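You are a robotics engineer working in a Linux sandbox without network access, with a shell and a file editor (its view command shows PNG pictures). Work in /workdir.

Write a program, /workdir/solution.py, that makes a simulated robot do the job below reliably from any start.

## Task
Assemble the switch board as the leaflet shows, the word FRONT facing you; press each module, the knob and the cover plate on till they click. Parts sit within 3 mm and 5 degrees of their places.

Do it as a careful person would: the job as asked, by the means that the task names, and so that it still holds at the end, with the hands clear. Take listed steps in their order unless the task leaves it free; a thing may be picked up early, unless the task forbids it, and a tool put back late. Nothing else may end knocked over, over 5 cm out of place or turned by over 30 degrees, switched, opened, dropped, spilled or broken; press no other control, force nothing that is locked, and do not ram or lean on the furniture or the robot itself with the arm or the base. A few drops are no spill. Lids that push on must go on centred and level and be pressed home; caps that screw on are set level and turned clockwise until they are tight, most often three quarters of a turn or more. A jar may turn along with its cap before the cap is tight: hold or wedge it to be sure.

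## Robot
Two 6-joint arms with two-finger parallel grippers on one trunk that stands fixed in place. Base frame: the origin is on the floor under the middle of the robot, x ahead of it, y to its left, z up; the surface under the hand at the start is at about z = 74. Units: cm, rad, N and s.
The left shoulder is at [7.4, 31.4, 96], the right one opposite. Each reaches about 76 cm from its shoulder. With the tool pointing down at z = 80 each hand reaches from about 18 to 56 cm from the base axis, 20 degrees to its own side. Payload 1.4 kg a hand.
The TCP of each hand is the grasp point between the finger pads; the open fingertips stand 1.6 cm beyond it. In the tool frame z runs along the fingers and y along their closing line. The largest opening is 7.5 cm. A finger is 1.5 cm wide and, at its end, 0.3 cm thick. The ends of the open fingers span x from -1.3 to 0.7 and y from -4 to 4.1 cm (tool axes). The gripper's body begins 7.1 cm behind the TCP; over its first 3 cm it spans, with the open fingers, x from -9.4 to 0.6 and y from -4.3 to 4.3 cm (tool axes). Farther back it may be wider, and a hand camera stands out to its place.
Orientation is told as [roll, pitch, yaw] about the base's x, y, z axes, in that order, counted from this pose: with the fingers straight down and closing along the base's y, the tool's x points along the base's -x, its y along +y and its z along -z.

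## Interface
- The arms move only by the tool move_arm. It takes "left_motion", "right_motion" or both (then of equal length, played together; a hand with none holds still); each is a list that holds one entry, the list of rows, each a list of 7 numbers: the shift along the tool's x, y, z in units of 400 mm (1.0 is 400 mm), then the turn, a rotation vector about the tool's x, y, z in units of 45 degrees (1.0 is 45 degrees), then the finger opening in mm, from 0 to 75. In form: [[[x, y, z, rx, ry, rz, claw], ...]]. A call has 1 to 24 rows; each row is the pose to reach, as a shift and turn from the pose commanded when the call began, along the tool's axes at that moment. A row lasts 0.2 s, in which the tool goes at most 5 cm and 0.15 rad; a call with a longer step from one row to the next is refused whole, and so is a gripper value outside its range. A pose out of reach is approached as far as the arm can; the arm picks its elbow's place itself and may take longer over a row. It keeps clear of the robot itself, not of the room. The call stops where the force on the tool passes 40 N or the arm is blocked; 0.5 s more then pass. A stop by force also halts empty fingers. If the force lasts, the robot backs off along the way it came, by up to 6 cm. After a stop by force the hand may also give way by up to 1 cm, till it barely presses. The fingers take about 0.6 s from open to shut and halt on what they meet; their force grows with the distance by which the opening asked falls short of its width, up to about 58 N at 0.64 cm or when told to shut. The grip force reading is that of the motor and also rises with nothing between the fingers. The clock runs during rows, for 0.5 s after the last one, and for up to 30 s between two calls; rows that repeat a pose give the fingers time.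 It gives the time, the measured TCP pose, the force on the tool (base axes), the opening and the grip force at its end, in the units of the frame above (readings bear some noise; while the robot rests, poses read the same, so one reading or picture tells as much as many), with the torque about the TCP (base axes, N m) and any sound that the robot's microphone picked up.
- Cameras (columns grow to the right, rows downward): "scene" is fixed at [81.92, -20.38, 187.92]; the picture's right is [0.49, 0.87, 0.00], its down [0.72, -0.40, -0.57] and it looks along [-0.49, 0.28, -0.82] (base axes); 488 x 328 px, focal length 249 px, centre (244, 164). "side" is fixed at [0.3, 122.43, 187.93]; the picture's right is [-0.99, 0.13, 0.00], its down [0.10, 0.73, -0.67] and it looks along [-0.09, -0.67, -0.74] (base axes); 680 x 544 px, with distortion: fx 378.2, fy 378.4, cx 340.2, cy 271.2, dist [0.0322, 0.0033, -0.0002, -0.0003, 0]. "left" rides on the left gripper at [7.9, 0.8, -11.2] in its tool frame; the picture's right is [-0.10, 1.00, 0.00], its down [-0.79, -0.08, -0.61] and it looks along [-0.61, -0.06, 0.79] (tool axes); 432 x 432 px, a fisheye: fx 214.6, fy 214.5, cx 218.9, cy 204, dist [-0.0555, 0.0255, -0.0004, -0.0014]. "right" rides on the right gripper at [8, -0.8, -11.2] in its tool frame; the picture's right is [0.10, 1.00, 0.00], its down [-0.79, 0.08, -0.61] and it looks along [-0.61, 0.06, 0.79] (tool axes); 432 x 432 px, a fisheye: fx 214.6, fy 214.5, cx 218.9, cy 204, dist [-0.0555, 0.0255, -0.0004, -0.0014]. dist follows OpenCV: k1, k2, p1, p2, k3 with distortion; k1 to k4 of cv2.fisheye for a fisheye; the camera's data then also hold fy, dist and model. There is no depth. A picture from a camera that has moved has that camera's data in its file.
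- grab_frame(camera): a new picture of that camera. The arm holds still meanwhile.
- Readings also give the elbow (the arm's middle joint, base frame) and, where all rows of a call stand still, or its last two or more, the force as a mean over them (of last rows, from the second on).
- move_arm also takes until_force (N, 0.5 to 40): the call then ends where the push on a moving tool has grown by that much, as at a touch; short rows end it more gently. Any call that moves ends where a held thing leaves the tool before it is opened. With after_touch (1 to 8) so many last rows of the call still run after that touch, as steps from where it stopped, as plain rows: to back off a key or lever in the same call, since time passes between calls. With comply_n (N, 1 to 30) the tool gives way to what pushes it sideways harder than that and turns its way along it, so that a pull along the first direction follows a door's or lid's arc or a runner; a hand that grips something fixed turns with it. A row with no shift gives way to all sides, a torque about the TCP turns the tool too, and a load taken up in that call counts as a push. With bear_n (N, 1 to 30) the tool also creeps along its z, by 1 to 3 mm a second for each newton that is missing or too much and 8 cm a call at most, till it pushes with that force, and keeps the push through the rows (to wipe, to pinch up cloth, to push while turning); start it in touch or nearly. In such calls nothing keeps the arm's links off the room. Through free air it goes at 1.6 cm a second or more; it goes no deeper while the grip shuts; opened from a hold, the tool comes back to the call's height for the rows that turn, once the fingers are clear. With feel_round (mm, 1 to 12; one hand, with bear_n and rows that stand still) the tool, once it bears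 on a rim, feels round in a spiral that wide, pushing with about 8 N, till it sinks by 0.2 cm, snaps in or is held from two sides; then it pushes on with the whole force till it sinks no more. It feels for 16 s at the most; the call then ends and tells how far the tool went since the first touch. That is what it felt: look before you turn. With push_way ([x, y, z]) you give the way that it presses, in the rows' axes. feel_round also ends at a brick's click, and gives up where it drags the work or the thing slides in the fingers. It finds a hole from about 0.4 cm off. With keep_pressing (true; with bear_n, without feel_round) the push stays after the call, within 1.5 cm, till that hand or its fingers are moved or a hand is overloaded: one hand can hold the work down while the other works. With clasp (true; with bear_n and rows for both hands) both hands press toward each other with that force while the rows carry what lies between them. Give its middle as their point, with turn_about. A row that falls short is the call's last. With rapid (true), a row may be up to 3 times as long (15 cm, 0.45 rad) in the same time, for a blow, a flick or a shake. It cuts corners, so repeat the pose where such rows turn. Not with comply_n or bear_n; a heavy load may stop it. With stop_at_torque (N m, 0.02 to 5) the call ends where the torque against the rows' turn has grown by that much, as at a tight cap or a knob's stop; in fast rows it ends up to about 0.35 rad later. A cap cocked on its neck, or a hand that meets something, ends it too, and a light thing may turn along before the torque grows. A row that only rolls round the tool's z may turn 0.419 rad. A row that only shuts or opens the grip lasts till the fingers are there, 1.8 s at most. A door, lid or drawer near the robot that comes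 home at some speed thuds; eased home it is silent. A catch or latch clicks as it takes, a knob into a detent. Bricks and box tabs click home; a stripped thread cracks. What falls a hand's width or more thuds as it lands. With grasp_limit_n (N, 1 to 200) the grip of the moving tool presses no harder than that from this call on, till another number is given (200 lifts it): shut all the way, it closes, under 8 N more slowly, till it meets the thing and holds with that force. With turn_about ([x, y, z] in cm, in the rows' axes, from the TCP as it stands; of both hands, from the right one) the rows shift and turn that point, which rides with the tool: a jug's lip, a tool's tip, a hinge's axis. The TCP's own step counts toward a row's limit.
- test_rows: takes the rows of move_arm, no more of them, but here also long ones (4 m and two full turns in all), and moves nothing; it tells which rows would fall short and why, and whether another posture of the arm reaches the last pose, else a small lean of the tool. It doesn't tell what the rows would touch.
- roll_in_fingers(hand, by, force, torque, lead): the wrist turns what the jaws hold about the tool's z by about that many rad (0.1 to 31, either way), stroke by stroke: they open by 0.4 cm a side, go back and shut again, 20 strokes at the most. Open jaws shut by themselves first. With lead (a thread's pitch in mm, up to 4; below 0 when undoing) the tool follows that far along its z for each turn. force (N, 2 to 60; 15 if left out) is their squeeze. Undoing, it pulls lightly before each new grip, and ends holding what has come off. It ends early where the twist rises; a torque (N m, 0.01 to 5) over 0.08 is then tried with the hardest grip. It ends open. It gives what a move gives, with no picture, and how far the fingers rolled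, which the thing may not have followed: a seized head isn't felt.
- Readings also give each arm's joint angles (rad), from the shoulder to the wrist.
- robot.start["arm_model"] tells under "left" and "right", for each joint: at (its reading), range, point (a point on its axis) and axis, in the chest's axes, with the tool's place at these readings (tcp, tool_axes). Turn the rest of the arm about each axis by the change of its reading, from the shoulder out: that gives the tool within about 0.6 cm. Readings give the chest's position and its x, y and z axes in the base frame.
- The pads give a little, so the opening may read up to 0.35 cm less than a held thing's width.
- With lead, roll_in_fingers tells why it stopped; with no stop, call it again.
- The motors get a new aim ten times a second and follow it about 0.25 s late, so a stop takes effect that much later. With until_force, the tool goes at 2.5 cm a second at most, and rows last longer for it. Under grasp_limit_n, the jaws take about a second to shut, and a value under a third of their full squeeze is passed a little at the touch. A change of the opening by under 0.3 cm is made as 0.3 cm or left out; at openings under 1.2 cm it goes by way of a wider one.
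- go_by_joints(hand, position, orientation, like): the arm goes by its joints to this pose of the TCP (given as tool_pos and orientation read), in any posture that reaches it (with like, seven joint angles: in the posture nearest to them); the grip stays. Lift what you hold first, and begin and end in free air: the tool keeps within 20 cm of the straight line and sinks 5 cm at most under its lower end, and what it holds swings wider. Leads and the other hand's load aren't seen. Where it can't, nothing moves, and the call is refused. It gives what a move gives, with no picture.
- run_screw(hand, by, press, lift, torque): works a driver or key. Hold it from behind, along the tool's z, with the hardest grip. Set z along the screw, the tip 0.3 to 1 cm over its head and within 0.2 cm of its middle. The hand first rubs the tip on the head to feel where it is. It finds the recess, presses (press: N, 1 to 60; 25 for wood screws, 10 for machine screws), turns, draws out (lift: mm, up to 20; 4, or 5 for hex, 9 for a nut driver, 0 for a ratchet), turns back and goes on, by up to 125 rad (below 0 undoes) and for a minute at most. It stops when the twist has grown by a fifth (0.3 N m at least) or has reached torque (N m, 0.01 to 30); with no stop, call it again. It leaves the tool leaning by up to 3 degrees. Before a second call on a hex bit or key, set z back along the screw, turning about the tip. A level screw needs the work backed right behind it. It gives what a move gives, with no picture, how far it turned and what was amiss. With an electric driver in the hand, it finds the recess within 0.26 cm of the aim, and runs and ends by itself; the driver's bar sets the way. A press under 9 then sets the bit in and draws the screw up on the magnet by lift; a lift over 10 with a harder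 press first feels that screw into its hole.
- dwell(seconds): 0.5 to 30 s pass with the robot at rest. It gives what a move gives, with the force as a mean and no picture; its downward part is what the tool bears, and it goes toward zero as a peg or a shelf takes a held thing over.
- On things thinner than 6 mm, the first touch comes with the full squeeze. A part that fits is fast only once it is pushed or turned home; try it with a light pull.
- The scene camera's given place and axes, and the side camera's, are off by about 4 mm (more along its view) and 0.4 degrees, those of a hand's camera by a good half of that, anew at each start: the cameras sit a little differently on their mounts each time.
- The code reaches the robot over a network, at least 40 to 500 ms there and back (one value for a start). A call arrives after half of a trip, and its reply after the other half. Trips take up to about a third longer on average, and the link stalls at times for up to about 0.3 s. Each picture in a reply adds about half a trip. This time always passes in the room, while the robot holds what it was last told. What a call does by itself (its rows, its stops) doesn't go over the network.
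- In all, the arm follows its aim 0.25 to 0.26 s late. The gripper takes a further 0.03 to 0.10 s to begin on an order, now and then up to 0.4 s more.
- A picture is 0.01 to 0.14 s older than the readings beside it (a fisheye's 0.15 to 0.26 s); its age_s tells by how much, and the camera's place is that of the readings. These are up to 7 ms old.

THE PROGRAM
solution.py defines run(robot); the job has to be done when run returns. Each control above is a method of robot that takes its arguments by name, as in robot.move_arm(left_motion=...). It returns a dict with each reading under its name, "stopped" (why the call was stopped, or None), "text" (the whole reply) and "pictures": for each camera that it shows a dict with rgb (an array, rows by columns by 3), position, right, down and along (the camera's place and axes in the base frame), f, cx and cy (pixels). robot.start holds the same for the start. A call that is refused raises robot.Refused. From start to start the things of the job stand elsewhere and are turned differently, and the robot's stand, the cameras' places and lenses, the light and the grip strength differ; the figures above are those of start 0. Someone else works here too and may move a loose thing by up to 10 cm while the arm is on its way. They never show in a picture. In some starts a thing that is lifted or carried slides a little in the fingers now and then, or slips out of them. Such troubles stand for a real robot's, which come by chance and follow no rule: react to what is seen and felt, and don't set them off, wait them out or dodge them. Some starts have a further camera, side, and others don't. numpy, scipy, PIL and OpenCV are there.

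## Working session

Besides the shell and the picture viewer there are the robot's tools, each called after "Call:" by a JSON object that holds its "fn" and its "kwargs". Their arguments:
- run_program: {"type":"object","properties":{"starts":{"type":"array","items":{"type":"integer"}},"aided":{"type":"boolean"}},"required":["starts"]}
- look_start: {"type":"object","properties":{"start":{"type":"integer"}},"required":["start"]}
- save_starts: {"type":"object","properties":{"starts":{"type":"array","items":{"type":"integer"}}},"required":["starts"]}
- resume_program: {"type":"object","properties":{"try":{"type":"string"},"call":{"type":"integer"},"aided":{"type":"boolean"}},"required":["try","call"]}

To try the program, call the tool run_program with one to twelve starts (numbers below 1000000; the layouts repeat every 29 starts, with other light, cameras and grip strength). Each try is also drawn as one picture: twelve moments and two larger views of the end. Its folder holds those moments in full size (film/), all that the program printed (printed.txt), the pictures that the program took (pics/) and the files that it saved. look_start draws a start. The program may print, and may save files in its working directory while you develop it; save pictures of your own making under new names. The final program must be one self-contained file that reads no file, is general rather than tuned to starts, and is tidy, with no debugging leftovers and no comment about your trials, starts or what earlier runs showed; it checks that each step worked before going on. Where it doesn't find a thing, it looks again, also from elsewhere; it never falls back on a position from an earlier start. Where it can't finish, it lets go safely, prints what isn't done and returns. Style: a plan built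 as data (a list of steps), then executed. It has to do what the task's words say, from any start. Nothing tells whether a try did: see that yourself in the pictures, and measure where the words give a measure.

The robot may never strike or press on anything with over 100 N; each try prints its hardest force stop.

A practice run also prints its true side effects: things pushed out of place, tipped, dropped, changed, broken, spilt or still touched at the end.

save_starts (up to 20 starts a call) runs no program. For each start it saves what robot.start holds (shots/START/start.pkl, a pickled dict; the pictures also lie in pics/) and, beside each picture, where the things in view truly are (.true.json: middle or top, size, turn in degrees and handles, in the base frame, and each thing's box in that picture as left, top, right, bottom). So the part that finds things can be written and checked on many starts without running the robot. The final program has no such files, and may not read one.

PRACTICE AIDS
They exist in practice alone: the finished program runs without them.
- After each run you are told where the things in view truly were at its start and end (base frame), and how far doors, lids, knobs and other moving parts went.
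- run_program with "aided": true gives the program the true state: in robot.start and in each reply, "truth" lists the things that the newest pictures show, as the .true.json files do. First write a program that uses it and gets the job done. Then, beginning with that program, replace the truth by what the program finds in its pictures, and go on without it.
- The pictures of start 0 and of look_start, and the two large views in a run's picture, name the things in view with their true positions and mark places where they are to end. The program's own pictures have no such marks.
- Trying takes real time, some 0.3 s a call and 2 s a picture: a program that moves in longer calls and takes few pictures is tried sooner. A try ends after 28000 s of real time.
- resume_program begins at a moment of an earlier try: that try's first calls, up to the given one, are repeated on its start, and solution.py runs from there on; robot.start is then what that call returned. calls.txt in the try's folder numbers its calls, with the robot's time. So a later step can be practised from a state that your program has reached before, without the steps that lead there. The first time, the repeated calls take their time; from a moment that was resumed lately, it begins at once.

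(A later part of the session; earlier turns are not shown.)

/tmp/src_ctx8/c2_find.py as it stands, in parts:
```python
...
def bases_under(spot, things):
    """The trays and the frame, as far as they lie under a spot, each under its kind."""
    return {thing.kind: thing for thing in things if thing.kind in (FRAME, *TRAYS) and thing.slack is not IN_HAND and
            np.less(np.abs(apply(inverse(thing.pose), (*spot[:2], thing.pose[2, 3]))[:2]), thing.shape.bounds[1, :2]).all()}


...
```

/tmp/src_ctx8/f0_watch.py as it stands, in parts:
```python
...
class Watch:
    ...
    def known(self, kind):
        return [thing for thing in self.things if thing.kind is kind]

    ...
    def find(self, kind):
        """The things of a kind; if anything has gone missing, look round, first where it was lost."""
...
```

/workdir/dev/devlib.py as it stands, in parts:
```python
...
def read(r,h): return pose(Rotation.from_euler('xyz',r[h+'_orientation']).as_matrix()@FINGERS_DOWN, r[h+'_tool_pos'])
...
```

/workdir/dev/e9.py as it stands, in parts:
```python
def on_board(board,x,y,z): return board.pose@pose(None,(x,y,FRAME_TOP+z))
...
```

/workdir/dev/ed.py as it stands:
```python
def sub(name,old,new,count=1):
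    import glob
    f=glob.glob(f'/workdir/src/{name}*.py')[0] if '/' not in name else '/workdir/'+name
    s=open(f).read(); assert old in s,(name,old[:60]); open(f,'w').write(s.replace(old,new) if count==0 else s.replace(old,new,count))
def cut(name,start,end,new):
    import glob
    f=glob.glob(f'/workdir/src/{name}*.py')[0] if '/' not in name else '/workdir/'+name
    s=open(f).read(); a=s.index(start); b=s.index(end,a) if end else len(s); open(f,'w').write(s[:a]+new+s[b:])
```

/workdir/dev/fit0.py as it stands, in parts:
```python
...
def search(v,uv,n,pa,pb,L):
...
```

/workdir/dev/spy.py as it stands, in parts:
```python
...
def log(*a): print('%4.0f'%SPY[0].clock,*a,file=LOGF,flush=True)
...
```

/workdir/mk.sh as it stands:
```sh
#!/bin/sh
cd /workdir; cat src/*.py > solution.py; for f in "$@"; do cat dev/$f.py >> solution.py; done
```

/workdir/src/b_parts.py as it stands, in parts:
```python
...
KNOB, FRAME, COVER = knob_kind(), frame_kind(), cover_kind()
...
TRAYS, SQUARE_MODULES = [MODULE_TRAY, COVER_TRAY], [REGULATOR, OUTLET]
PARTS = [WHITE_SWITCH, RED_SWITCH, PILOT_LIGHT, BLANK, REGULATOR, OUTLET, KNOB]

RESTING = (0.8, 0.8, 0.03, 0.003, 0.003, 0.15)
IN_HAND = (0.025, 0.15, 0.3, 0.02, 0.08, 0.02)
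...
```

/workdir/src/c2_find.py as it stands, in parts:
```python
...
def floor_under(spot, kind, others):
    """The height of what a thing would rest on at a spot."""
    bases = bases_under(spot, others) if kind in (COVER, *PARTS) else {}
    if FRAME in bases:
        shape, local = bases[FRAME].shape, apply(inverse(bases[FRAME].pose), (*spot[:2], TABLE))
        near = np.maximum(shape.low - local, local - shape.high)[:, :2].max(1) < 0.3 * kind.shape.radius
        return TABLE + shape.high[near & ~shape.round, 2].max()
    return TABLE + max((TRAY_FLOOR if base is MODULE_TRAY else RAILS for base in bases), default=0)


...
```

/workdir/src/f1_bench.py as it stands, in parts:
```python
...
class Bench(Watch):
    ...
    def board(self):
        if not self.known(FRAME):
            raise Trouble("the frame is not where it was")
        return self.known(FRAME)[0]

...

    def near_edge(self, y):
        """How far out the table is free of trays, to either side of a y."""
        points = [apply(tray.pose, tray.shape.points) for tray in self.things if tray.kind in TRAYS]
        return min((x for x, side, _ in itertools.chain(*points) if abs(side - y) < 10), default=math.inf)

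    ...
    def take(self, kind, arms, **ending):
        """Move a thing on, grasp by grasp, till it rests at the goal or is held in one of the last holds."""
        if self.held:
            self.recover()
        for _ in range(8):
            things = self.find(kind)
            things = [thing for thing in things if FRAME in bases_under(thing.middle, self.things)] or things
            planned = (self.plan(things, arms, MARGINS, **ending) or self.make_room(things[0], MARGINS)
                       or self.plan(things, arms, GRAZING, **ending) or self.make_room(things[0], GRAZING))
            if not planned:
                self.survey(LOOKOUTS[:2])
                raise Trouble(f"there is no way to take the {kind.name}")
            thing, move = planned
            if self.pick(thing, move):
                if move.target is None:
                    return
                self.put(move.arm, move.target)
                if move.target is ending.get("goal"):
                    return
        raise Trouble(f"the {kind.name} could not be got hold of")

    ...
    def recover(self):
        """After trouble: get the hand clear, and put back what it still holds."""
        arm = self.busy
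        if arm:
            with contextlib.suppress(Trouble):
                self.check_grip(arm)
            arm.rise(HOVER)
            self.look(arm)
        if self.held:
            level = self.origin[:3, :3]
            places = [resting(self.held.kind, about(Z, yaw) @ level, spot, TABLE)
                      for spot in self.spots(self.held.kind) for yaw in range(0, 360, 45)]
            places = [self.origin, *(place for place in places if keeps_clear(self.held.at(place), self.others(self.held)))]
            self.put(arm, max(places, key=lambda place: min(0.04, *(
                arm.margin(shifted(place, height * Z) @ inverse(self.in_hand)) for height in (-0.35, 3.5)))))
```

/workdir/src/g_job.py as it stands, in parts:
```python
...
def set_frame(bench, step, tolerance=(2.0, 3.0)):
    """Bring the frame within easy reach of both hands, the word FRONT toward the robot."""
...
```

Call:
{"fn": "resume_program", "kwargs": {"try": "042_start226", "call": 539, "aided": true}}

```text
start 226: the program ran to its end; ended at 1247 s after 113 calls; force stops 0; side effects: none; picture: runs/047_start226/film.png
truly, at the start (base frame, cm): switch board frame middle [51.9, -0.6, 76.0], turned -89.0 degrees; white switch module middle [53.2, 26.8, 76.1], turned -91.0 degrees; white switch module middle [43.9, 34.0, 75.5], turned -59.0 degrees; black blank module middle [44.9, 20.9, 76.0], turned -91.0 degrees; white switch module middle [53.0, 14.8, 76.1], turned -91.0 degrees; fan regulator module middle [59.3, 34.2, 76.5], turned 176.0 degrees; green pilot light module middle [44.8, 14.9, 76.0], turned -91.0 degrees; red switch module middle [53.1, 20.8, 76.1], turned -91.0 degrees; three-pin outlet module middle [61.4, 24.8, 76.0], turned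 38.0 degrees; white switch module middle [45.0, 26.9, 76.1], turned -91.0 degrees; black blank module middle [53.3, 32.8, 76.0], turned -91.0 degrees; round fan knob middle [61.2, 14.6, 75.2], turned -91.0 degrees; brown cover plate middle [52.4, -29.5, 76.6], turned -99.0 degrees; yellow t-shirt middle [40.4, 71.7, 76.8], its own corners (two of the hem, then the upper outer ends) [[38.1, 66.6, 74.1], [32.6, 76.8, 74.2], [32.2, 76.1, 74.2], [45.1, 69.3, 74.1]], the middle of its top edge [46.2, 76.5, 74.5], 19% lying open; cover tray middle [52.4, -29.5, 75.1], turned -99.0 degrees; module tray middle [53.1, 23.8, 74.7], turned -91.0 degrees
truly, at the end (base frame, cm): switch board frame middle [32.0, 7.1, 76.0], turned -89.0 degrees; white switch module middle [35.8, 10.6, 77.5], turned 91.0 degrees; white switch module middle [28.1, 3.7, 77.6], turned 91.0 degrees; black blank module middle [35.8, 8.3, 77.5], turned -89.0 degrees; white switch module middle [35.9, 6.1, 77.6], turned 92.0 degrees; fan regulator module middle [35.9, 2.7, 78.0], turned 91.0 degrees; green pilot light module middle [28.0, 12.7, 77.4], turned -89.0 degrees; red switch module middle [28.0, 10.4, 77.5], turned 91.0 degrees; three-pin outlet module middle [28.1, 7.0, 77.5], turned -89.0 degrees; white switch module middle [35.7, 12.8, 77.6], turned 91.0 degrees; black blank module middle [28.2, 1.4, 77.4], turned -89.0 degrees; round fan knob middle [35.9, 2.7, 80.0], turned -178.0 degrees; brown cover plate middle [32.0, 7.1, 78.4], turned -89.0 degrees; cover tray middle [52.4, -29.5, 75.1], turned -99.0 degrees; yellow t-shirt middle [40.4, 71.7, 76.8], its own corners (two of the hem, then the upper outer ends) [[38.1, 66.6, 74.1], [32.6, 76.8, 74.2], [32.2, 76.1, 74.2], [45.1, 69.3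, 74.1]], the middle of its top edge [46.2, 76.5, 74.5], 19% lying open; module tray middle [53.1, 23.8, 74.7], turned -91.0 degrees
```

```bash
cd /workdir && cut -c1-150 runs/047_start226/log.txt | head -24; echo "042_start226 143 10-10 0:0:-9" > dev/which; ./mk.sh spy resume x3 x8; grep "^45[0-4]" runs/042_start226/calls.txt
```

```text
   0 pick? frame [30.8 29.3 77.1] up [-0.  0.  1.] left tilt 0 w 4.5 open 6.7 merit 6.3 [32.  7.] #0 call 0
1043 #0 [('switch ', [30.3, 29.1, 76.0], 14.0, 0)]
1046 #1 [('switch ', [30.3, 29.1, 76.0], 14.0, 0)]
1049 #2 [('switch ', [30.3, 29.1, 76.0], 14.0, 0)]
1053 #3 [('switch ', [30.5, 28.7, 79.8], 14.0, 1), ('white s', [26.3, 31.7, 81.3], -166.0, 1), ('white s', [34.8, 25.8, 81.4], -166.0, 1), ('black b',
1053     True 4.4 [ 0.12 -0.01  0.2  -0.2  -0.27 -0.11]
1060 #4 [('switch ', [31.0, 7.2, 78.0], -89.0, 3), ('white s', [34.9, 10.6, 79.3], 91.0, 3), ('white s', [27.3, 3.7, 79.7], 91.0, 3), ('black b', [34.
1067 #5 [('switch ', [31.9, 7.1, 76.0], -89.0, 0)]
1067 pick? knob [62.1 14.4 75.2] up [ 0. -0.  1.] left tilt -30 w 2.7 open 4.9 merit 11.5 [32.45 30.  ] #6 call 18
1074 #6 [('switch ', [31.9, 7.1, 76.0], -89.0, 0)]
1076 #7 [('switch ', [31.9, 7.1, 76.0], -89.0, 0)]
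1078 #8 [('switch ', [31.9, 7.1, 76.0], -89.0, 0)]
1082 #9 [('switch ', [31.9, 7.1, 76.0], -89.0, 0)]
1086 #10 [('switch ', [31.9, 7.1, 76.0], -89.0, 0)]
1086     True 2.6 [-0.14  0.02 -0.23 -0.   -0.91 -0.01]
1090 #11 [('switch ', [31.9, 7.1, 76.0], -89.0, 0)]
1098 #12 [('switch ', [31.9, 7.1, 76.0], -89.0, 0)]
1098 pick? knob [32.8 30.1 74.9] up [0. 0. 1.] left tilt -0 w 2.7 open 4.9 merit 6.2 last #13 call 37
1102 #13 [('switch ', [31.9, 7.1, 76.0], -89.0, 0)]
1103 #14 [('switch ', [31.9, 7.1, 76.0], -89.0, 0)]
1106 #15 [('switch ', [31.9, 7.1, 76.0], -89.0, 0)]
1109 #16 [('switch ', [31.9, 7.1, 76.0], -89.0, 0)]
1113 #17 [('switch ', [31.9, 7.1, 76.0], -89.0, 0)]
1113     True 2.6 [-0.01 -0.02  0.15 -0.04  1.96 -0.  ]
450 824.5 s move_arm
451 824.6 s grab_frame
452 827.6 s move_arm
453 827.7 s grab_frame
454 838.8 s move_arm
```

Call:
{"fn": "resume_program", "kwargs": {"try": "042_start226", "call": 453, "aided": true}}

```text
start 226: the program ran to its end; ended at 1157 s after 166 calls; force stops 0; side effects: none; picture: runs/048_start226/film.png
truly, at the start (base frame, cm): switch board frame middle [51.9, -0.6, 76.0], turned -89.0 degrees; white switch module middle [53.2, 26.8, 76.1], turned -91.0 degrees; white switch module middle [43.9, 34.0, 75.5], turned -59.0 degrees; black blank module middle [44.9, 20.9, 76.0], turned -91.0 degrees; white switch module middle [53.0, 14.8, 76.1], turned -91.0 degrees; fan regulator module middle [59.3, 34.2, 76.5], turned 176.0 degrees; green pilot light module middle [44.8, 14.9, 76.0], turned -91.0 degrees; red switch module middle [53.1, 20.8, 76.1], turned -91.0 degrees; three-pin outlet module middle [61.4, 24.8, 76.0], turned 38.0 degrees; white switch module middle [45.0, 26.9, 76.1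], turned -91.0 degrees; black blank module middle [53.3, 32.8, 76.0], turned -91.0 degrees; round fan knob middle [61.2, 14.6, 75.2], turned -91.0 degrees; brown cover plate middle [52.4, -29.5, 76.6], turned -99.0 degrees; yellow t-shirt middle [40.4, 71.7, 76.8], its own corners (two of the hem, then the upper outer ends) [[38.1, 66.6, 74.1], [32.6, 76.8, 74.2], [32.2, 76.1, 74.2], [45.1, 69.3, 74.1]], the middle of its top edge [46.2, 76.5, 74.5], 19% lying open; cover tray middle [52.4, -29.5, 75.1], turned -99.0 degrees; module tray middle [53.1, 23.8, 74.7], turned -91.0 degrees
truly, at the end (base frame, cm): switch board frame middle [29.3, 5.8, 76.0], turned -101.0 degrees; white switch module middle [33.7, 8.4, 77.6], turned 79.0 degrees; white switch module middle [24.9, 3.2, 77.6], turned 79.0 degrees; black blank module middle [33.3, 6.2, 77.5], turned -101.0 degrees; white switch module middle [32.9, 3.9, 77.6], turned 80.0 degrees; fan regulator module middle [32.3, 0.6, 78.0], turned 79.0 degrees; green pilot light module middle [26.5, 12.0, 77.5], turned -101.0 degrees; red switch module middle [26.1, 9.8, 77.5], turned 79.0 degrees; three-pin outlet module middle [25.5, 6.5, 77.5], turned -101.0 degrees; white switch module middle [34.1, 10.6, 77.6], turned 79.0 degrees; black blank module middle [24.5, 1.0, 77.5], turned 79.0 degrees; round fan knob middle [61.4, 14.6, 75.2], turned -90.0 degrees; brown cover plate middle [52.4, -29.5, 76.6], turned -99.0 degrees; cover tray middle [52.4, -29.5, 75.1], turned -99.0 degrees; yellow t-shirt middle [40.4, 71.7, 76.8], its own corners (two of the hem, then the upper outer ends) [[38.1, 66.6, 74.1], [32.6, 76.8, 74.2], [32.2, 76.1, 74.2], [45.1, 69.3, 74.1]], the middle of its top edge [46.2, 76.5, 74.5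], 19% lying open; module tray middle [53.3, 23.7, 74.7], turned -90.0 degrees
```

```bash
cd /workdir && cut -c1-190 runs/048_start226/log.txt | awk '!/ #[0-9]+ \[/ || NR<12'
```

```text
   0 pick? frame [29.8  6.1 77.1] up [0. 0. 1.] left tilt -0 w 4.5 open 6.7 merit 6.3 [32.  7.] #0 call 0
 837 #0 [('switch ', [29.5, 6.1, 76.0], -102.0, 0), ('black b', [24.7, 1.4, 78.5], -102.0, 7)]
 840 #1 [('switch ', [29.5, 6.1, 76.0], -102.0, 0), ('black b', [24.7, 1.4, 78.5], -102.0, 7)]
 843 #2 [('switch ', [29.5, 6.1, 76.0], -102.0, 0), ('black b', [24.7, 1.4, 78.5], -102.0, 7)]
 847 #3 [('switch ', [28.5, 6.4, 79.3], -102.0, 3), ('white s', [33.0, 8.9, 80.7], 78.0, 3), ('white s', [24.1, 3.9, 81.0], 78.0, 3), ('black b', [32.5, 6.7, 80.6], -102.0, 3), ('white s', [
 847     True 4.4 [-0.05  0.02  0.15  0.05 -0.14 -0.19]
 849 #4 [('switch ', [30.7, 7.2, 77.9], -90.0, 3), ('white s', [34.6, 10.6, 79.3], 90.0, 3), ('white s', [26.9, 3.8, 79.6], 90.0, 3), ('black b', [34.6, 8.3, 79.2], -90.0, 3), ('white s', [3
 849 TROUBLE the place for the frame is not free
 849    off#4 [ -0.55  -2.09   3.43 177.63 -24.27   5.03] False
 849 RECOVER #5 call 12
 852 #5 [('switch ', [29.9, 7.4, 81.2], -90.0, 5), ('white s', [33.8, 10.8, 82.5], 91.0, 5), ('white s', [26.2, 4.0, 83.0], 90.0, 5), ('black b', [33.8, 8.6, 82.4], -89.0, 5), ('white s', [3
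 890 TROUBLE there is no way to take the blank
 890 RECOVER #10 call 26
 892 pick? frame [29.6  6.  77.1] up [0. 0. 1.] right tilt 0 w 4.5 open 6.7 merit 6.3 [32.  7.] #11 call 28
 923     True 4.4 [-0.03  0.   -0.03 -0.17 -0.38 -0.12]
 925   look#15 hand 0.3 0.6 -blank[25.  2.]
 925 TROUBLE the place for the frame is not free
 941 TROUBLE the blank is nowhere to be seen
 941 RECOVER #19 call 48
 958   look#21 hand 0.3 0.7 +blank[25.  2.]
 958 pick? frame [29.4  6.7 77.1] up [0. 0. 1.] left tilt -0 w 4.5 open 6.7 merit 6.3 [29.99  7.  ] #22 call 57
 989     True 4.4 [-0.06  0.03  0.16  0.13 -0.05 -0.59]
 991 TROUBLE the place for the frame is not free
 991    off#26 [  0.1   -0.56  -1.66   2.98   5.09 168.23] False
 991 RECOVER #27 call 71
1003 pick? blank [24.5  1.5 78.3] up [0.  0.1 1. ] left tilt 2 w 4.5 open 6.7 merit 10.5 [32.22 30.  ] #30 call 80
1014   look#33 hand 0.1 0.2 -frame[29.  6.]
1025   look#34 hand 0.0 0.2 +frame[29.  6.]
1025 TROUBLE the board comes up with the blank
1025 RECOVER #35 call 94
1029 pick? frame [29.3  5.8 77.1] up [0. 0. 1.] left tilt -0 w 4.5 open 6.7 merit 6.3 [31.62  7.  ] #36 call 96
1046     True 4.4 [-0.    0.02  0.15  0.01 -0.11 -0.2 ]
1048 TROUBLE the place for the frame is not free
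1048    off#40 [  0.59  -1.92  -1.51   2.83   5.15 168.46] False
1048 RECOVER #41 call 107
1061 pick? blank [24.6  1.1 78.5] up [0.  0.1 1. ] left tilt -9 w 4.5 open 6.7 merit 11.4 [32.7 30. ] #44 call 116
1072     True 4.43 [-0.07 -0.01 -0.08 -0.07 -1.85  0.07]
1084 pick? blank [32.9 30.2 75.6] up [-0. -0.  1.] left tilt 0 w 4.5 open 6.7 merit 6.3 last #50 call 132
1103     True 4.4 [-0.   -0.   -0.1   0.04 -1.17 -0.  ]
1128    off#57 [ 0.09 -0.01  1.42 -0.2  -0.54 -0.09] True
1144    call 161 None ['heard: snap'] [-0.5, 2.1, 23.8]
1146 press 1 4 [ 0.02 -0.15 -0.45  0.32 -0.12 -0.05]
1148 MOUNT blank [ 0.12  0.02  1.42 -0.11 -0.56 -0.02] board [  29.37    5.73 -101.32] #58 call 163
1148 RESULT None
```

```bash
cd /workdir && grep -E " #(3[0-5]|4[4-8]) \[" runs/048_start226/log.txt | cut -c1-150; python3 - <<'E'
exec(open('/workdir/dev/ed.py').read())
sub('f1','''    def near_edge(self, y):''','''    def on_board(self, things):
        """Those of some things that lie loose on the board."""
        return [thing for thing in things if thing.kind in FITTED and FRAME in bases_under(thing.middle, self.things)]

    def near_edge(self, y):''')
sub('f1','''            things = self.find(kind)
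            things = [thing for thing in things if FRAME in bases_under(thing.middle, self.things)] or things
''','''            things = self.on_board(self.find(kind)) or self.known(kind)
''')
sub('b_','''OUTLET, KNOB]
''','''OUTLET, KNOB]
FITTED = [*PARTS, COVER]
''')
sub('c2','in (COVER, *PARTS)','in FITTED',0)
sub('g_','''        with contextlib.suppress(Trouble):
            set_frame(bench, step, tolerance=(5.0, 7.0))
        play = 2.6 if bench.vain_presses else 1.0
''','''        with contextlib.suppress(Trouble):
            bench.find(step.kind)
            if not bench.on_board(bench.things):
                set_frame(bench, step, tolerance=(5.0, 7.0))
        play = 2.6 if bench.vain_presses else 1.0
''')
E
grep -n "COVER, \*PARTS" src/*.py
```

```text
1005 #30 [('switch ', [29.4, 6.3, 76.0], -101.0, 0), ('black b', [24.6, 1.5, 78.5], -101.0, 7)]
1008 #31 [('switch ', [29.4, 6.3, 76.0], -101.0, 0), ('black b', [24.6, 1.5, 78.5], -101.0, 7)]
1010 #32 [('switch ', [29.4, 6.3, 76.0], -101.0, 0), ('black b', [24.6, 1.5, 78.5], -101.0, 7)]
1014 #33 [('switch ', [28.7, 5.5, 78.1], -101.0, 8), ('white s', [33.1, 8.3, 79.0], 79.0, 8), ('white s', [24.3, 3.1, 80.2], 79.0, 8), ('black b', [32
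1025 #34 [('switch ', [29.4, 5.8, 76.0], -101.0, 0), ('black b', [24.7, 1.1, 78.7], -101.0, 7)]
1029 #35 [('switch ', [29.4, 5.8, 76.0], -101.0, 0), ('black b', [24.7, 1.1, 78.7], -101.0, 7)]
1063 #44 [('switch ', [29.5, 6.0, 76.0], -101.0, 0), ('black b', [24.8, 1.2, 78.7], -101.0, 7)]
1065 #45 [('switch ', [29.5, 6.0, 76.0], -101.0, 0), ('black b', [24.8, 1.2, 78.7], -101.0, 7)]
1068 #46 [('switch ', [29.5, 6.0, 76.0], -101.0, 0), ('black b', [24.8, 1.2, 78.7], -101.0, 7)]
1072 #47 [('switch ', [29.3, 5.8, 76.0], -100.0, 0), ('black b', [24.8, 1.3, 83.4], -101.0, 7)]
1076 #48 [('switch ', [29.3, 5.8, 76.0], -100.0, 0), ('black b', [32.2, 29.9, 79.4], -90.0, 2)]
```

```bash
cd /workdir && cat > dev/stat.py <<'E'
import sys,glob,re
for d in sorted(glob.glob(f'/workdir/runs/{sys.argv[1]}*')):
    L=open(d+'/log.txt').read().split('\n'); out=[]; t0=None
    for i,l in enumerate(L):
        t=l[:4].strip()
        if 'pick?' in l and t0 is None: t0=int(t)
        if 'TROUBLE' in l and 'stopped short' not in l: out.append(t+':'+l.split('TROUBLE ')[1][:48])
        if 'stopped in row' in l: out.append(t+':'+re.search(r'hand\): (.{18})',l).group(1))
        if 'off#' in l and l.endswith('False'): out.append(t+':reseat')
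        if re.match(r'\s*\d+\s+False',l): out.append(t+':miss'+l.split('False')[1].strip())
        if 'look#' in l and t0 and re.search(r'[-+][a-z]',l): out.append(t+':'+re.sub(r'hand \S+ \S+ ','',l[4:].strip()).replace('look','').replace('white switch','W').replace('. ',' ').replace('.]',']')[:70])
        if 'heard' in l and 'snap' not in l: out.append(t+':'+re.search("heard: [^']*",l).group(0))
    print(d.split('/')[-1],L[-2].split()[0],'picks',sum('pick?' in l for l in L),'|',' | '.join(out))
E
python3 dev/stat.py 042 | grep -v 226; ./mk.sh spy
```

```text
042_start220 1000 picks 19 | 168:#25 -blank[44 26] +blank[44 25] | 179:#26 -blank[44 25] +blank[45 27] | 224:#31 -W[52 50] -blank[45 27] +W[43 25] | 294:#40 -W[43 25] +blank[44 26] +W[53 50] | 363:miss[4.41, 6.61]
042_start221 1106 picks 26 | 49:miss[] | 230:miss[5.71, 1.66] | 240:miss[5.71, 1.66]
042_start222 1147 picks 25 | 
042_start223 1220 picks 24 | 
042_start224 1316 picks 25 | 740:the held thing lef | 740:the white switch slipped out of the fingers | 748:#136 +W[37 37] | 1166:the arm was blocke | 1170:the cover did not click
042_start227 1460 picks 31 | 611:#102 -pilot light[45 16] +pilot light[48 24] | 611:miss[5.71, 1.63]
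042_start228 1222 picks 27 | 400:miss[3.49, 5.59]
042_start229 1342 picks 29 | 
042_start230 1138 picks 26 | 410:the force on the t | 882:#164 -blank[32 30] | 882:miss[4.4, 6.72] | 889:#165 +blank[31 29]
042_start231 891 picks 20 | 809:miss[4.19, 0.97]
```

Call:
{"fn": "run_program", "kwargs": {"starts": [300,301,302,303,304,305,306,307,308,309]}}

```text
start 300: the program ran to its end; ended at 1091 s after 617 calls; force stops 0; side effects: none; picture: runs/049_start300/film.png
truly, at the start (base frame, cm): switch board frame middle [56.7, -4.5, 76.0], turned -166.0 degrees; white switch module middle [52.4, 24.2, 76.1], turned -86.0 degrees; white switch module middle [43.9, 31.7, 75.5], turned -90.0 degrees; black blank module middle [44.6, 17.6, 76.0], turned -86.0 degrees; white switch module middle [53.2, 12.2, 76.1], turned -86.0 degrees; fan regulator module middle [58.5, 28.3, 76.5], turned -160.0 degrees; green pilot light module middle [47.1, 10.6, 75.4], turned 49.0 degrees; red switch module middle [52.8, 18.2, 76.1], turned -86.0 degrees; three-pin outlet module middle [60.8, 21.2, 76.0], turned -86.0 degrees; white switch module middle [45.3, 22.0, 75.5], turned -96.0 degrees; black blank module middle [52.0, 30.1, 76.0], turned -86.0 degrees; round fan knob middle [59.8, 11.9, 75.2], turned 74.0 degrees; brown cover plate middle [52.7, -30.8, 76.6], turned -85.0 degrees; yellow t-shirt middle [40.4, 71.7, 76.8], its own corners (two of the hem, then the upper outer ends) [[38.1, 66.6, 74.1], [32.6, 76.8, 74.2], [32.2, 76.1, 74.2], [45.1, 69.3, 74.1]], the middle of its top edge [46.2, 76.5, 74.5], 19% lying open; cover tray middle [52.7, -30.8, 75.1], turned -85.0 degrees; module tray middle [52.6, 21.2, 74.7], turned -86.0 degrees
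truly, at the end (base frame, cm): switch board frame middle [31.4, 6.4, 76.0], turned -89.0 degrees; white switch module middle [35.1, 12.1, 77.6], turned -89.0 degrees; white switch module middle [35.3, 5.4, 77.5], turned 91.0 degrees; black blank module middle [27.7, 0.8, 77.5], turned 91.0 degrees; white switch module middle [27.6, 3.0, 77.6], turned -89.0 degrees; fan regulator module middle [35.3, 2.0, 78.0], turned 91.0 degrees; green pilot light module middle [27.5, 12.0, 77.4], turned 91.0 degrees; red switch module middle [27.5, 9.8, 77.5], turned -89.0 degrees; three-pin outlet module middle [27.6, 6.4, 77.5], turned -89.0 degrees; white switch module middle [35.2, 9.9, 77.6], turned 91.0 degrees; black blank module middle [35.2, 7.6, 77.4], turned 91.0 degrees; round fan knob middle [35.3, 2.0, 80.0], turned -13.0 degrees; brown cover plate middle [31.4, 6.4, 78.4], turned -89.0 degrees; cover tray middle [52.7, -30.8, 75.1], turned -85.0 degrees; yellow t-shirt middle [40.4, 71.7, 76.8], its own corners (two of the hem, then the upper outer ends) [[38.1, 66.6, 74.1], [32.6, 76.8, 74.2], [32.2, 76.1, 74.2], [45.1, 69.3, 74.1]], the middle of its top edge [46.2, 76.5, 74.5], 19% lying open; module tray middle [52.5, 21.2, 74.7], turned -86.0 degrees
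The switch board is assembled.

start 301: the program ran to its end; ended at 1114 s after 612 calls; force stops 0; side effects: none; picture: runs/049_start301/film.png
truly, at the start (base frame, cm): switch board frame middle [50.0, -2.7, 76.0], turned -91.0 degrees; white switch module middle [50.8, 23.8, 75.5], turned 13.0 degrees; white switch module middle [54.7, 31.5, 75.5], turned -44.0 degrees; black blank module middle [46.8, 30.4, 75.4], turned -135.0 degrees; white switch module middle [52.8, 12.8, 76.1], turned -90.0 degrees; fan regulator module middle [61.0, 29.8, 76.5], turned -90.0 degrees; green pilot light module middle [44.6, 12.8, 76.0], turned -90.0 degrees; red switch module middle [52.8, 18.8, 76.1], turned -90.0 degrees; three-pin outlet module middle [61.0, 21.3, 76.0], turned -90.0 degrees; white switch module middle [44.6, 24.8, 76.1], turned -90.0 degrees; black blank module middle [58.6, 39.6, 75.0], turned 95.0 degrees; round fan knob middle [61.0, 12.8, 75.2], turned -90.0 degrees; brown cover plate middle [52.2, -28.6, 76.6], turned -99.0 degrees; yellow t-shirt middle [40.4, 71.7, 76.8], its own corners (two of the hem, then the upper outer ends) [[38.1, 66.6, 74.1], [32.6, 76.8, 74.2], [32.2, 76.1, 74.2], [45.1, 69.3, 74.1]], the middle of its top edge [46.2, 76.5, 74.5], 19% lying open; cover tray middle [52.2, -28.6, 75.1], turned -99.0 degrees; module tray middle [52.8, 21.8, 74.7], turned -90.0 degrees
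truly, at the end (base frame, cm): switch board frame middle [30.8, 7.4, 76.0], turned -91.0 degrees; white switch module middle [34.6, 6.2, 77.6], turned 88.0 degrees; white switch module middle [26.9, 4.1, 77.5], turned 89.0 degrees; black blank module middle [34.7, 8.4, 77.4], turned 88.0 degrees; white switch module middle [34.8, 12.9, 77.6], turned 89.0 degrees; fan regulator module middle [34.6, 2.8, 78.0], turned 89.0 degrees; green pilot light module middle [27.1, 13.1, 77.5], turned -92.0 degrees; red switch module middle [27.0, 10.9, 77.6], turned -92.0 degrees; three-pin outlet module middle [27.0, 7.5, 77.5], turned -91.0 degrees; white switch module middle [34.7, 10.7, 77.5], turned -92.0 degrees; black blank module middle [26.9, 1.9, 77.5], turned 89.0 degrees; round fan knob middle [34.6, 2.8, 80.0], turned -178.0 degrees; brown cover plate middle [30.8, 7.4, 78.4], turned -92.0 degrees; cover tray middle [52.2, -28.6, 75.1], turned -99.0 degrees; yellow t-shirt middle [40.4, 71.7, 76.8], its own corners (two of the hem, then the upper outer ends) [[38.1, 66.6, 74.1], [32.6, 76.8, 74.2], [32.2, 76.1, 74.2], [45.1, 69.3, 74.1]], the middle of its top edge [46.2, 76.5, 74.5], 19% lying open; module tray middle [52.8, 21.8, 74.7], turned -90.0 degrees
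The switch board is assembled.

start 302: the program ran to its end; ended at 1296 s after 570 calls; force stops 0; side effects: none; picture: runs/049_start302/film.png
truly, at the start (base frame, cm): switch board frame middle [52.6, -2.8, 76.0], turned -90.0 degrees; white switch module middle [52.8, 24.8, 76.1], turned -90.0 degrees; white switch module middle [42.7, 30.9, 75.5], turned -6.0 degrees; black blank module middle [34.2, 34.6, 75.0], turned -136.0 degrees; white switch module middle [45.9, 18.2, 75.5], turned 56.0 degrees; fan regulator module middle [61.6, 30.9, 76.5], turned -157.0 degrees; green pilot light module middle [44.6, 12.8, 76.0], turned -90.0 degrees; red switch module middle [54.1, 17.5, 75.5], turned -38.0 degrees; three-pin outlet module middle [62.3, 23.6, 76.0], turned 101.0 degrees; white switch module middle [43.1, 24.0, 75.5], turned 127.0 degrees; black blank module middle [54.9, 33.0, 75.4], turned 80.0 degrees; round fan knob middle [62.5, 15.2, 75.2], turned 24.0 degrees; brown cover plate middle [52.2, -27.7, 76.6], turned -90.0 degrees; module tray middle [52.8, 21.8, 74.7], turned -90.0 degrees; cover tray middle [52.2, -27.7, 75.1], turned -90.0 degrees
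truly, at the end (base frame, cm): 
Stopped, as there is no way to take the blank. Not done: blank, knob, cover

start 303: the program ran to its end; ended at 1093 s after 612 calls; force stops 1, the hardest at 40 N; side effects: none; picture: runs/049_start303/film.png
truly, at the start (base frame, cm): switch board frame middle [46.9, -7.0, 76.0], turned -95.0 degrees; white switch module middle [53.0, 26.7, 76.1], turned -90.0 degrees; white switch module middle [44.8, 32.6, 76.1], turned -90.0 degrees; black blank module middle [43.1, 22.0, 75.4], turned 163.0 degrees; white switch module middle [53.1, 14.7, 76.1], turned -90.0 degrees; fan regulator module middle [60.7, 29.0, 76.5], turned -1.0 degrees; green pilot light module middle [44.9, 14.6, 76.0], turned -90.0 degrees; red switch module middle [53.1, 20.7, 76.1], turned -90.0 degrees; three-pin outlet module middle [61.7, 21.5, 76.0], turned -63.0 degrees; white switch module middle [44.8, 26.6, 76.1], turned -90.0 degrees; black blank module middle [51.0, 33.8, 75.4], turned 146.0 degrees; round fan knob middle [61.3, 14.7, 75.2], turned -90.0 degrees; brown cover plate middle [53.1, -31.4, 76.6], turned -94.0 degrees; yellow t-shirt middle [40.4, 71.7, 76.8], its own corners (two of the hem, then the upper outer ends) [[38.1, 66.6, 74.1], [32.6, 76.8, 74.2], [32.2, 76.1, 74.2], [45.1, 69.3, 74.1]], the middle of its top edge [46.2, 76.5, 74.5], 19% lying open; cover tray middle [53.1, -31.4, 75.1], turned -94.0 degrees; module tray middle [53.1, 23.7, 74.7], turned -90.0 degrees
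truly, at the end (base frame, cm): switch board frame middle [30.7, 7.0, 76.0], turned -91.0 degrees; white switch module middle [34.6, 10.2, 77.5], turned 88.0 degrees; white switch module middle [26.7, 3.7, 77.6], turned 88.0 degrees; black blank module middle [34.6, 8.0, 77.4], turned 88.0 degrees; white switch module middle [34.5, 5.7, 77.5], turned 88.0 degrees; fan regulator module middle [34.4, 2.4, 78.0], turned -92.0 degrees; green pilot light module middle [27.0, 12.7, 77.5], turned -92.0 degrees; red switch module middle [26.9, 10.4, 77.5], turned -92.0 degrees; three-pin outlet module middle [26.9, 7.1, 77.5], turned -91.0 degrees; white switch module middle [34.7, 12.5, 77.5], turned 88.0 degrees; black blank module middle [26.7, 1.4, 77.4], turned 88.0 degrees; round fan knob middle [34.4, 2.4, 80.0], turned 178.0 degrees; brown cover plate middle [30.7, 7.0, 78.4], turned -91.0 degrees; cover tray middle [53.1, -31.4, 75.1], turned -94.0 degrees; yellow t-shirt middle [40.4, 71.7, 76.8], its own corners (two of the hem, then the upper outer ends) [[38.1, 66.6, 74.1], [32.6, 76.8, 74.2], [32.2, 76.1, 74.2], [45.1, 69.3, 74.1]], the middle of its top edge [46.2, 76.5, 74.5], 19% lying open; module tray middle [52.9, 23.3, 74.7], turned -89.0 degrees
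The switch board is assembled.

start 304: the program ran to its end; ended at 1441 s after 686 calls; force stops 0; side effects: none; picture: runs/049_start304/film.png
truly, at the start (base frame, cm): switch board frame middle [53.1, -0.3, 76.0], turned -69.0 degrees; white switch module middle [50.8, 29.3, 75.5], turned 45.0 degrees; white switch module middle [39.9, 42.4, 75.1], turned -87.0 degrees; black blank module middle [44.6, 23.8, 76.0], turned -90.0 degrees; white switch module middle [54.9, 16.0, 75.5], turned -65.0 degrees; fan regulator module middle [59.8, 31.8, 76.5], turned 170.0 degrees; green pilot light module middle [44.5, 19.3, 75.4], turned 90.0 degrees; red switch module middle [44.4, 35.3, 75.5], turned -19.0 degrees; three-pin outlet module middle [62.1, 24.1, 76.0], turned -155.0 degrees; white switch module middle [44.6, 29.8, 76.1], turned -90.0 degrees; black blank module middle [59.9, 37.4, 75.4], turned 96.0 degrees; round fan knob middle [61.5, 15.1, 75.2], turned -25.0 degrees; brown cover plate middle [51.8, -27.1, 76.6], turned -88.0 degrees; yellow t-shirt middle [40.4, 76.7, 76.8], its own corners (two of the hem, then the upper outer ends) [[38.1, 71.6, 74.1], [32.6, 81.8, 74.2], [32.2, 81.1, 74.2], [45.1, 74.3, 74.1]], the middle of its top edge [46.2, 81.5, 74.5], 19% lying open; cover tray middle [51.8, -27.1, 75.1], turned -88.0 degrees; module tray middle [52.8, 26.8, 74.7], turned -90.0 degrees
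truly, at the end (base frame, cm): switch board frame middle [31.2, 7.0, 76.0], turned -91.0 degrees; white switch module middle [35.0, 5.8, 77.5], turned 89.0 degrees; white switch module middle [27.2, 3.7, 77.5], turned 89.0 degrees; black blank module middle [35.1, 8.1, 77.5], turned 88.0 degrees; white switch module middle [35.1, 12.6, 77.5], turned 89.0 degrees; fan regulator module middle [35.0, 2.4, 78.0], turned 90.0 degrees; green pilot light module middle [27.4, 12.7, 77.4], turned 89.0 degrees; red switch module middle [27.3, 10.4, 77.5], turned 89.0 degrees; three-pin outlet module middle [27.3, 7.0, 77.5], turned -90.0 degrees; white switch module middle [35.0, 10.3, 77.6], turned 89.0 degrees; black blank module middle [27.2, 1.4, 77.5], turned 89.0 degrees; round fan knob middle [35.0, 2.4, 80.0], turned -56.0 degrees; brown cover plate middle [31.2, 7.0, 78.4], turned -91.0 degrees; cover tray middle [51.8, -27.1, 75.1], turned -88.0 degrees; module tray middle [52.8, 26.8, 74.7], turned -90.0 degrees; yellow t-shirt middle [40.4, 76.7, 76.8], its own corners (two of the hem, then the upper outer ends) [[38.1, 71.6, 74.1], [32.6, 81.8, 74.2], [32.2, 81.1, 74.2], [45.1, 74.3, 74.1]], the middle of its top edge [46.2, 81.5, 74.5], 19% lying open
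The switch board is assembled.

start 305: the program ran to its end; ended at 1228 s after 655 calls; force stops 0; side effects: none; picture: runs/049_start305/film.png
truly, at the start (base frame, cm): switch board frame middle [56.0, 4.6, 76.0], turned 15.0 degrees; white switch module middle [54.6, 36.3, 75.5], turned -95.0 degrees; white switch module middle [52.6, 47.4, 75.1], turned -84.0 degrees; black blank module middle [44.6, 28.8, 76.0], turned -90.0 degrees; white switch module middle [55.4, 21.8, 75.5], turned 11.0 degrees; fan regulator module middle [61.4, 41.6, 76.5], turned -69.0 degrees; green pilot light module middle [43.4, 21.7, 75.4], turned 78.0 degrees; red switch module middle [52.8, 28.8, 76.1], turned -90.0 degrees; three-pin outlet module middle [61.0, 31.3, 76.0], turned -90.0 degrees; white switch module middle [44.7, 38.2, 75.5], turned 79.0 degrees; black blank module middle [52.8, 40.8, 76.0], turned -90.0 degrees; round fan knob middle [61.0, 22.8, 75.2], turned -90.0 degrees; brown cover plate middle [53.3, -21.8, 76.6], turned -91.0 degrees; cover tray middle [53.3, -21.8, 75.1], turned -91.0 degrees; yellow t-shirt middle [40.4, 81.7, 76.8], its own corners (two of the hem, then the upper outer ends) [[38.1, 76.6, 74.1], [32.6, 86.8, 74.2], [32.2, 86.1, 74.2], [45.1, 79.3, 74.1]], the middle of its top edge [46.2, 86.5, 74.5], 19% lying open; module tray middle [52.8, 31.8, 74.7], turned -90.0 degrees
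truly, at the end (base frame, cm): switch board frame middle [31.7, 7.0, 76.0], turned -91.0 degrees; white switch module middle [35.6, 10.3, 77.6], turned 89.0 degrees; white switch module middle [35.6, 12.6, 77.6], turned 89.0 degrees; black blank module middle [35.5, 8.1, 77.4], turned 89.0 degrees; white switch module middle [27.7, 3.7, 77.5], turned 89.0 degrees; fan regulator module middle [35.4, 2.4, 78.0], turned 89.0 degrees; green pilot light module middle [27.9, 12.7, 77.5], turned 89.0 degrees; red switch module middle [27.8, 10.4, 77.6], turned -91.0 degrees; three-pin outlet module middle [27.8, 7.1, 77.5], turned -91.0 degrees; white switch module middle [35.5, 5.8, 77.6], turned 89.0 degrees; black blank module middle [27.7, 1.4, 77.4], turned -91.0 degrees; round fan knob middle [35.4, 2.4, 80.0], turned 166.0 degrees; brown cover plate middle [31.7, 7.0, 78.4], turned -91.0 degrees; module tray middle [52.8, 31.8, 74.7], turned -90.0 degrees; cover tray middle [53.3, -21.8, 75.1], turned -91.0 degrees; yellow t-shirt middle [40.4, 81.7, 76.8], its own corners (two of the hem, then the upper outer ends) [[38.1, 76.6, 74.1], [32.6, 86.8, 74.2], [32.2, 86.1, 74.2], [45.1, 79.3, 74.1]], the middle of its top edge [46.2, 86.5, 74.5], 19% lying open
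The switch board is assembled.

start 306: the program ran to its end; ended at 1240 s after 679 calls; force stops 0; side effects: none; picture: runs/049_start306/film.png
truly, at the start (base frame, cm): switch board frame middle [51.0, -2.6, 76.0], turned 1.0 degrees; white switch module middle [57.8, 24.8, 76.1], turned -90.0 degrees; white switch module middle [47.9, 29.8, 75.5], turned -98.0 degrees; black blank module middle [49.6, 18.8, 76.0], turned -90.0 degrees; white switch module middle [56.5, 10.7, 75.5], turned 83.0 degrees; fan regulator module middle [56.7, 19.5, 76.5], turned -176.0 degrees; green pilot light module middle [48.2, 10.4, 75.4], turned -87.0 degrees; red switch module middle [55.6, 40.1, 75.1], turned 67.0 degrees; three-pin outlet module middle [64.4, 23.3, 76.0], turned -169.0 degrees; white switch module middle [49.6, 24.8, 76.1], turned -90.0 degrees; black blank module middle [54.9, 30.2, 75.4], turned -27.0 degrees; round fan knob middle [65.8, 17.5, 75.2], turned 20.0 degrees; brown cover plate middle [58.2, -32.6, 76.6], turned -86.0 degrees; yellow t-shirt middle [45.4, 71.7, 76.8], its own corners (two of the hem, then the upper outer ends) [[43.1, 66.6, 74.1], [37.6, 76.8, 74.2], [37.2, 76.1, 74.2], [50.1, 69.3, 74.1]], the middle of its top edge [51.2, 76.5, 74.5], 19% lying open; cover tray middle [58.2, -32.6, 75.1], turned -86.0 degrees
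truly, at the end (base frame, cm): switch board frame middle [30.9, 6.9, 76.0], turned -92.0 degrees; white switch module middle [34.6, 5.6, 77.5], turned 89.0 degrees; white switch module middle [34.8, 10.1, 77.6], turned 88.0 degrees; black blank module middle [34.7, 7.9, 77.4], turned -92.0 degrees; white switch module middle [26.9, 3.6, 77.5], turned 88.0 degrees; fan regulator module middle [34.6, 2.3, 78.0], turned 88.0 degrees; green pilot light module middle [27.1, 12.6, 77.5], turned 89.0 degrees; red switch module middle [27.1, 10.3, 77.6], turned 88.0 degrees; three-pin outlet module middle [27.0, 7.0, 77.5], turned -92.0 degrees; white switch module middle [34.8, 12.4, 77.6], turned -92.0 degrees; black blank module middle [26.8, 1.4, 77.4], turned 88.0 degrees; round fan knob middle [34.6, 2.3, 80.0], turned -41.0 degrees; brown cover plate middle [30.9, 6.9, 78.4], turned -92.0 degrees; yellow t-shirt middle [45.4, 71.7, 76.8], its own corners (two of the hem, then the upper outer ends) [[43.1, 66.6, 74.1], [37.6, 76.8, 74.2], [37.2, 76.1, 74.2], [50.1, 69.3, 74.1]], the middle of its top edge [51.2, 76.5, 74.5], 19% lying open; cover tray middle [58.2, -32.6, 75.1], turned -86.0 degrees; module tray middle [57.7, 21.7, 74.7], turned -90.0 degrees
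The switch board is assembled.

start 307: the program ran to its end; ended at 927 s after 535 calls; force stops 1, the hardest at 40 N; side effects: none; picture: runs/049_start307/film.png
truly, at the start (base frame, cm): switch board frame middle [47.8, 5.2, 76.0], turned 175.0 degrees; white switch module middle [52.2, 32.8, 76.1], turned -87.0 degrees; white switch module middle [43.7, 38.3, 76.1], turned -87.0 degrees; black blank module middle [44.4, 26.3, 76.0], turned -87.0 degrees; white switch module middle [53.6, 49.5, 75.1], turned 84.0 degrees; fan regulator module middle [59.0, 36.6, 76.5], turned 145.0 degrees; green pilot light module middle [48.3, 21.4, 75.4], turned 107.0 degrees; red switch module middle [52.6, 26.8, 76.1], turned -87.0 degrees; three-pin outlet module middle [60.6, 29.7, 76.0], turned -87.0 degrees; white switch module middle [44.0, 32.3, 76.1], turned -87.0 degrees; black blank module middle [51.9, 38.7, 76.0], turned -87.0 degrees; round fan knob middle [57.9, 23.1, 75.2], turned -71.0 degrees; brown cover plate middle [51.9, -20.7, 76.6], turned -94.0 degrees; cover tray middle [51.9, -20.7, 75.1], turned -94.0 degrees; yellow t-shirt middle [40.4, 81.7, 76.8], its own corners (two of the hem, then the upper outer ends) [[38.1, 76.6, 74.1], [32.6, 86.8, 74.2], [32.2, 86.1, 74.2], [45.1, 79.3, 74.1]], the middle of its top edge [46.2, 86.5, 74.5], 19% lying open; module tray middle [52.4, 29.8, 74.7], turned -87.0 degrees
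truly, at the end (base frame, cm): switch board frame middle [31.6, 6.6, 76.0], turned -91.0 degrees; white switch module middle [35.4, 5.4, 77.6], turned -91.0 degrees; white switch module middle [35.5, 9.9, 77.6], turned 89.0 degrees; black blank module middle [35.4, 7.7, 77.4], turned -91.0 degrees; white switch module middle [27.6, 3.3, 77.6], turned 89.0 degrees; fan regulator module middle [35.3, 2.0, 78.0], turned 89.0 degrees; green pilot light module middle [27.8, 12.3, 77.4], turned 89.0 degrees; red switch module middle [27.8, 10.1, 77.6], turned -92.0 degrees; three-pin outlet module middle [27.8, 6.7, 77.5], turned -91.0 degrees; white switch module middle [35.5, 12.2, 77.5], turned 89.0 degrees; black blank module middle [27.6, 1.1, 77.4], turned -91.0 degrees; round fan knob middle [35.3, 2.0, 80.0], turned -39.0 degrees; brown cover plate middle [31.6, 6.6, 78.4], turned -91.0 degrees; module tray middle [52.2, 29.9, 74.7], turned -86.0 degrees; cover tray middle [51.9, -20.7, 75.1], turned -94.0 degrees; yellow t-shirt middle [40.4, 81.7, 76.8], its own corners (two of the hem, then the upper outer ends) [[38.1, 76.6, 74.1], [32.6, 86.8, 74.2], [32.2, 86.1, 74.2], [45.1, 79.3, 74.1]], the middle of its top edge [46.2, 86.5, 74.5], 19% lying open
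The switch board is assembled.

start 308: the program ran to its end; ended at 1311 s after 701 calls; force stops 0; side effects: none; picture: runs/049_start308/film.png
truly, at the start (base frame, cm): switch board frame middle [56.6, -4.7, 76.0], turned 7.0 degrees; white switch module middle [52.8, 24.8, 76.1], turned -90.0 degrees; white switch module middle [44.3, 30.0, 75.5], turned 146.0 degrees; black blank module middle [44.6, 18.8, 76.0], turned -90.0 degrees; white switch module middle [52.8, 12.8, 76.1], turned -90.0 degrees; fan regulator module middle [61.0, 29.8, 76.5], turned -90.0 degrees; green pilot light module middle [45.5, 13.6, 75.4], turned 104.0 degrees; red switch module middle [52.8, 18.8, 76.1], turned -90.0 degrees; three-pin outlet module middle [59.6, 22.7, 76.0], turned -100.0 degrees; white switch module middle [44.6, 24.8, 76.1], turned -90.0 degrees; black blank module middle [55.6, 31.0, 75.4], turned 22.0 degrees; round fan knob middle [62.2, 12.1, 75.2], turned -60.0 degrees; brown cover plate middle [52.1, -31.3, 76.6], turned -87.0 degrees; yellow t-shirt middle [40.4, 71.7, 76.8], its own corners (two of the hem, then the upper outer ends) [[38.1, 66.6, 74.1], [32.6, 76.8, 74.2], [32.2, 76.1, 74.2], [45.1, 69.3, 74.1]], the middle of its top edge [46.2, 76.5, 74.5], 19% lying open; cover tray middle [52.1, -31.3, 75.1], turned -87.0 degrees; module tray middle [52.8, 21.8, 74.7], turned -90.0 degrees
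truly, at the end (base frame, cm): switch board frame middle [30.8, 6.7, 76.0], turned -90.0 degrees; white switch module middle [34.6, 5.6, 77.6], turned -89.0 degrees; white switch module middle [27.0, 3.3, 77.6], turned 89.0 degrees; black blank module middle [34.6, 7.8, 77.5], turned -90.0 degrees; white switch module middle [34.7, 10.1, 77.6], turned -91.0 degrees; fan regulator module middle [34.7, 2.2, 78.0], turned 91.0 degrees; green pilot light module middle [26.9, 12.3, 77.5], turned 90.0 degrees; red switch module middle [26.9, 10.0, 77.6], turned -90.0 degrees; three-pin outlet module middle [27.0, 6.6, 77.5], turned -90.0 degrees; white switch module middle [34.6, 12.3, 77.5], turned -90.0 degrees; black blank module middle [27.0, 1.0, 77.5], turned 90.0 degrees; round fan knob middle [34.7, 2.2, 80.0], turned -118.0 degrees; brown cover plate middle [30.8, 6.7, 78.6], turned 90.0 degrees; cover tray middle [52.1, -31.3, 75.1], turned -87.0 degrees; yellow t-shirt middle [40.4, 71.7, 76.8], its own corners (two of the hem, then the upper outer ends) [[38.1, 66.6, 74.1], [32.6, 76.8, 74.2], [32.2, 76.1, 74.2], [45.1, 69.3, 74.1]], the middle of its top edge [46.2, 76.5, 74.5], 19% lying open; module tray middle [52.8, 21.8, 74.7], turned -90.0 degrees
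Stopped, as the left arm was stopped short. Not done: cover

start 309: the program ran to its end; ended at 1140 s after 655 calls; force stops 0; side effects: none; picture: runs/049_start309/film.png
truly, at the start (base frame, cm): switch board frame middle [55.5, -4.0, 76.0], turned -104.0 degrees; white switch module middle [55.0, 26.3, 75.5], turned -21.0 degrees; white switch module middle [49.3, 31.4, 76.1], turned -90.0 degrees; black blank module middle [49.3, 19.4, 76.0], turned -90.0 degrees; white switch module middle [57.4, 13.4, 76.1], turned -90.0 degrees; fan regulator module middle [65.7, 30.4, 76.5], turned -90.0 degrees; green pilot light module middle [51.1, 12.6, 75.4], turned 155.0 degrees; red switch module middle [57.8, 21.2, 75.5], turned 104.0 degrees; three-pin outlet module middle [65.7, 21.9, 76.0], turned -90.0 degrees; white switch module middle [49.3, 25.4, 76.1], turned -90.0 degrees; black blank module middle [57.5, 31.4, 76.0], turned -90.0 degrees; round fan knob middle [64.1, 11.2, 75.2], turned -90.0 degrees; brown cover plate middle [57.2, -30.6, 76.6], turned -83.0 degrees; cover tray middle [57.2, -30.6, 75.1], turned -83.0 degrees; yellow t-shirt middle [45.4, 71.7, 76.8], its own corners (two of the hem, then the upper outer ends) [[43.1, 66.6, 74.1], [37.6, 76.8, 74.2], [37.2, 76.1, 74.2], [50.1, 69.3, 74.1]], the middle of its top edge [51.2, 76.5, 74.5], 19% lying open
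truly, at the end (base frame, cm): switch board frame middle [31.0, 6.4, 76.0], turned -91.0 degrees; white switch module middle [34.8, 5.3, 77.6], turned 89.0 degrees; white switch module middle [34.9, 12.0, 77.5], turned 88.0 degrees; black blank module middle [34.8, 7.5, 77.5], turned -91.0 degrees; white switch module middle [27.1, 3.1, 77.5], turned 89.0 degrees; fan regulator module middle [34.7, 1.9, 78.0], turned 89.0 degrees; green pilot light module middle [27.2, 12.1, 77.4], turned 89.0 degrees; red switch module middle [27.2, 9.9, 77.5], turned 89.0 degrees; three-pin outlet module middle [27.1, 6.5, 77.5], turned -91.0 degrees; white switch module middle [34.8, 9.8, 77.6], turned 89.0 degrees; black blank module middle [27.1, 0.9, 77.5], turned 89.0 degrees; round fan knob middle [34.7, 1.9, 80.0], turned -127.0 degrees; brown cover plate middle [31.0, 6.4, 78.4], turned -91.0 degrees; yellow t-shirt middle [45.4, 71.7, 76.8], its own corners (two of the hem, then the upper outer ends) [[43.1, 66.6, 74.1], [37.6, 76.8, 74.2], [37.2, 76.1, 74.2], [50.1, 69.3, 74.1]], the middle of its top edge [51.2, 76.5, 74.5], 19% lying open; cover tray middle [57.2, -30.6, 75.1], turned -83.0 degrees; module tray middle [57.7, 22.8, 74.7], turned -92.0 degrees
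The switch board is assembled.
```

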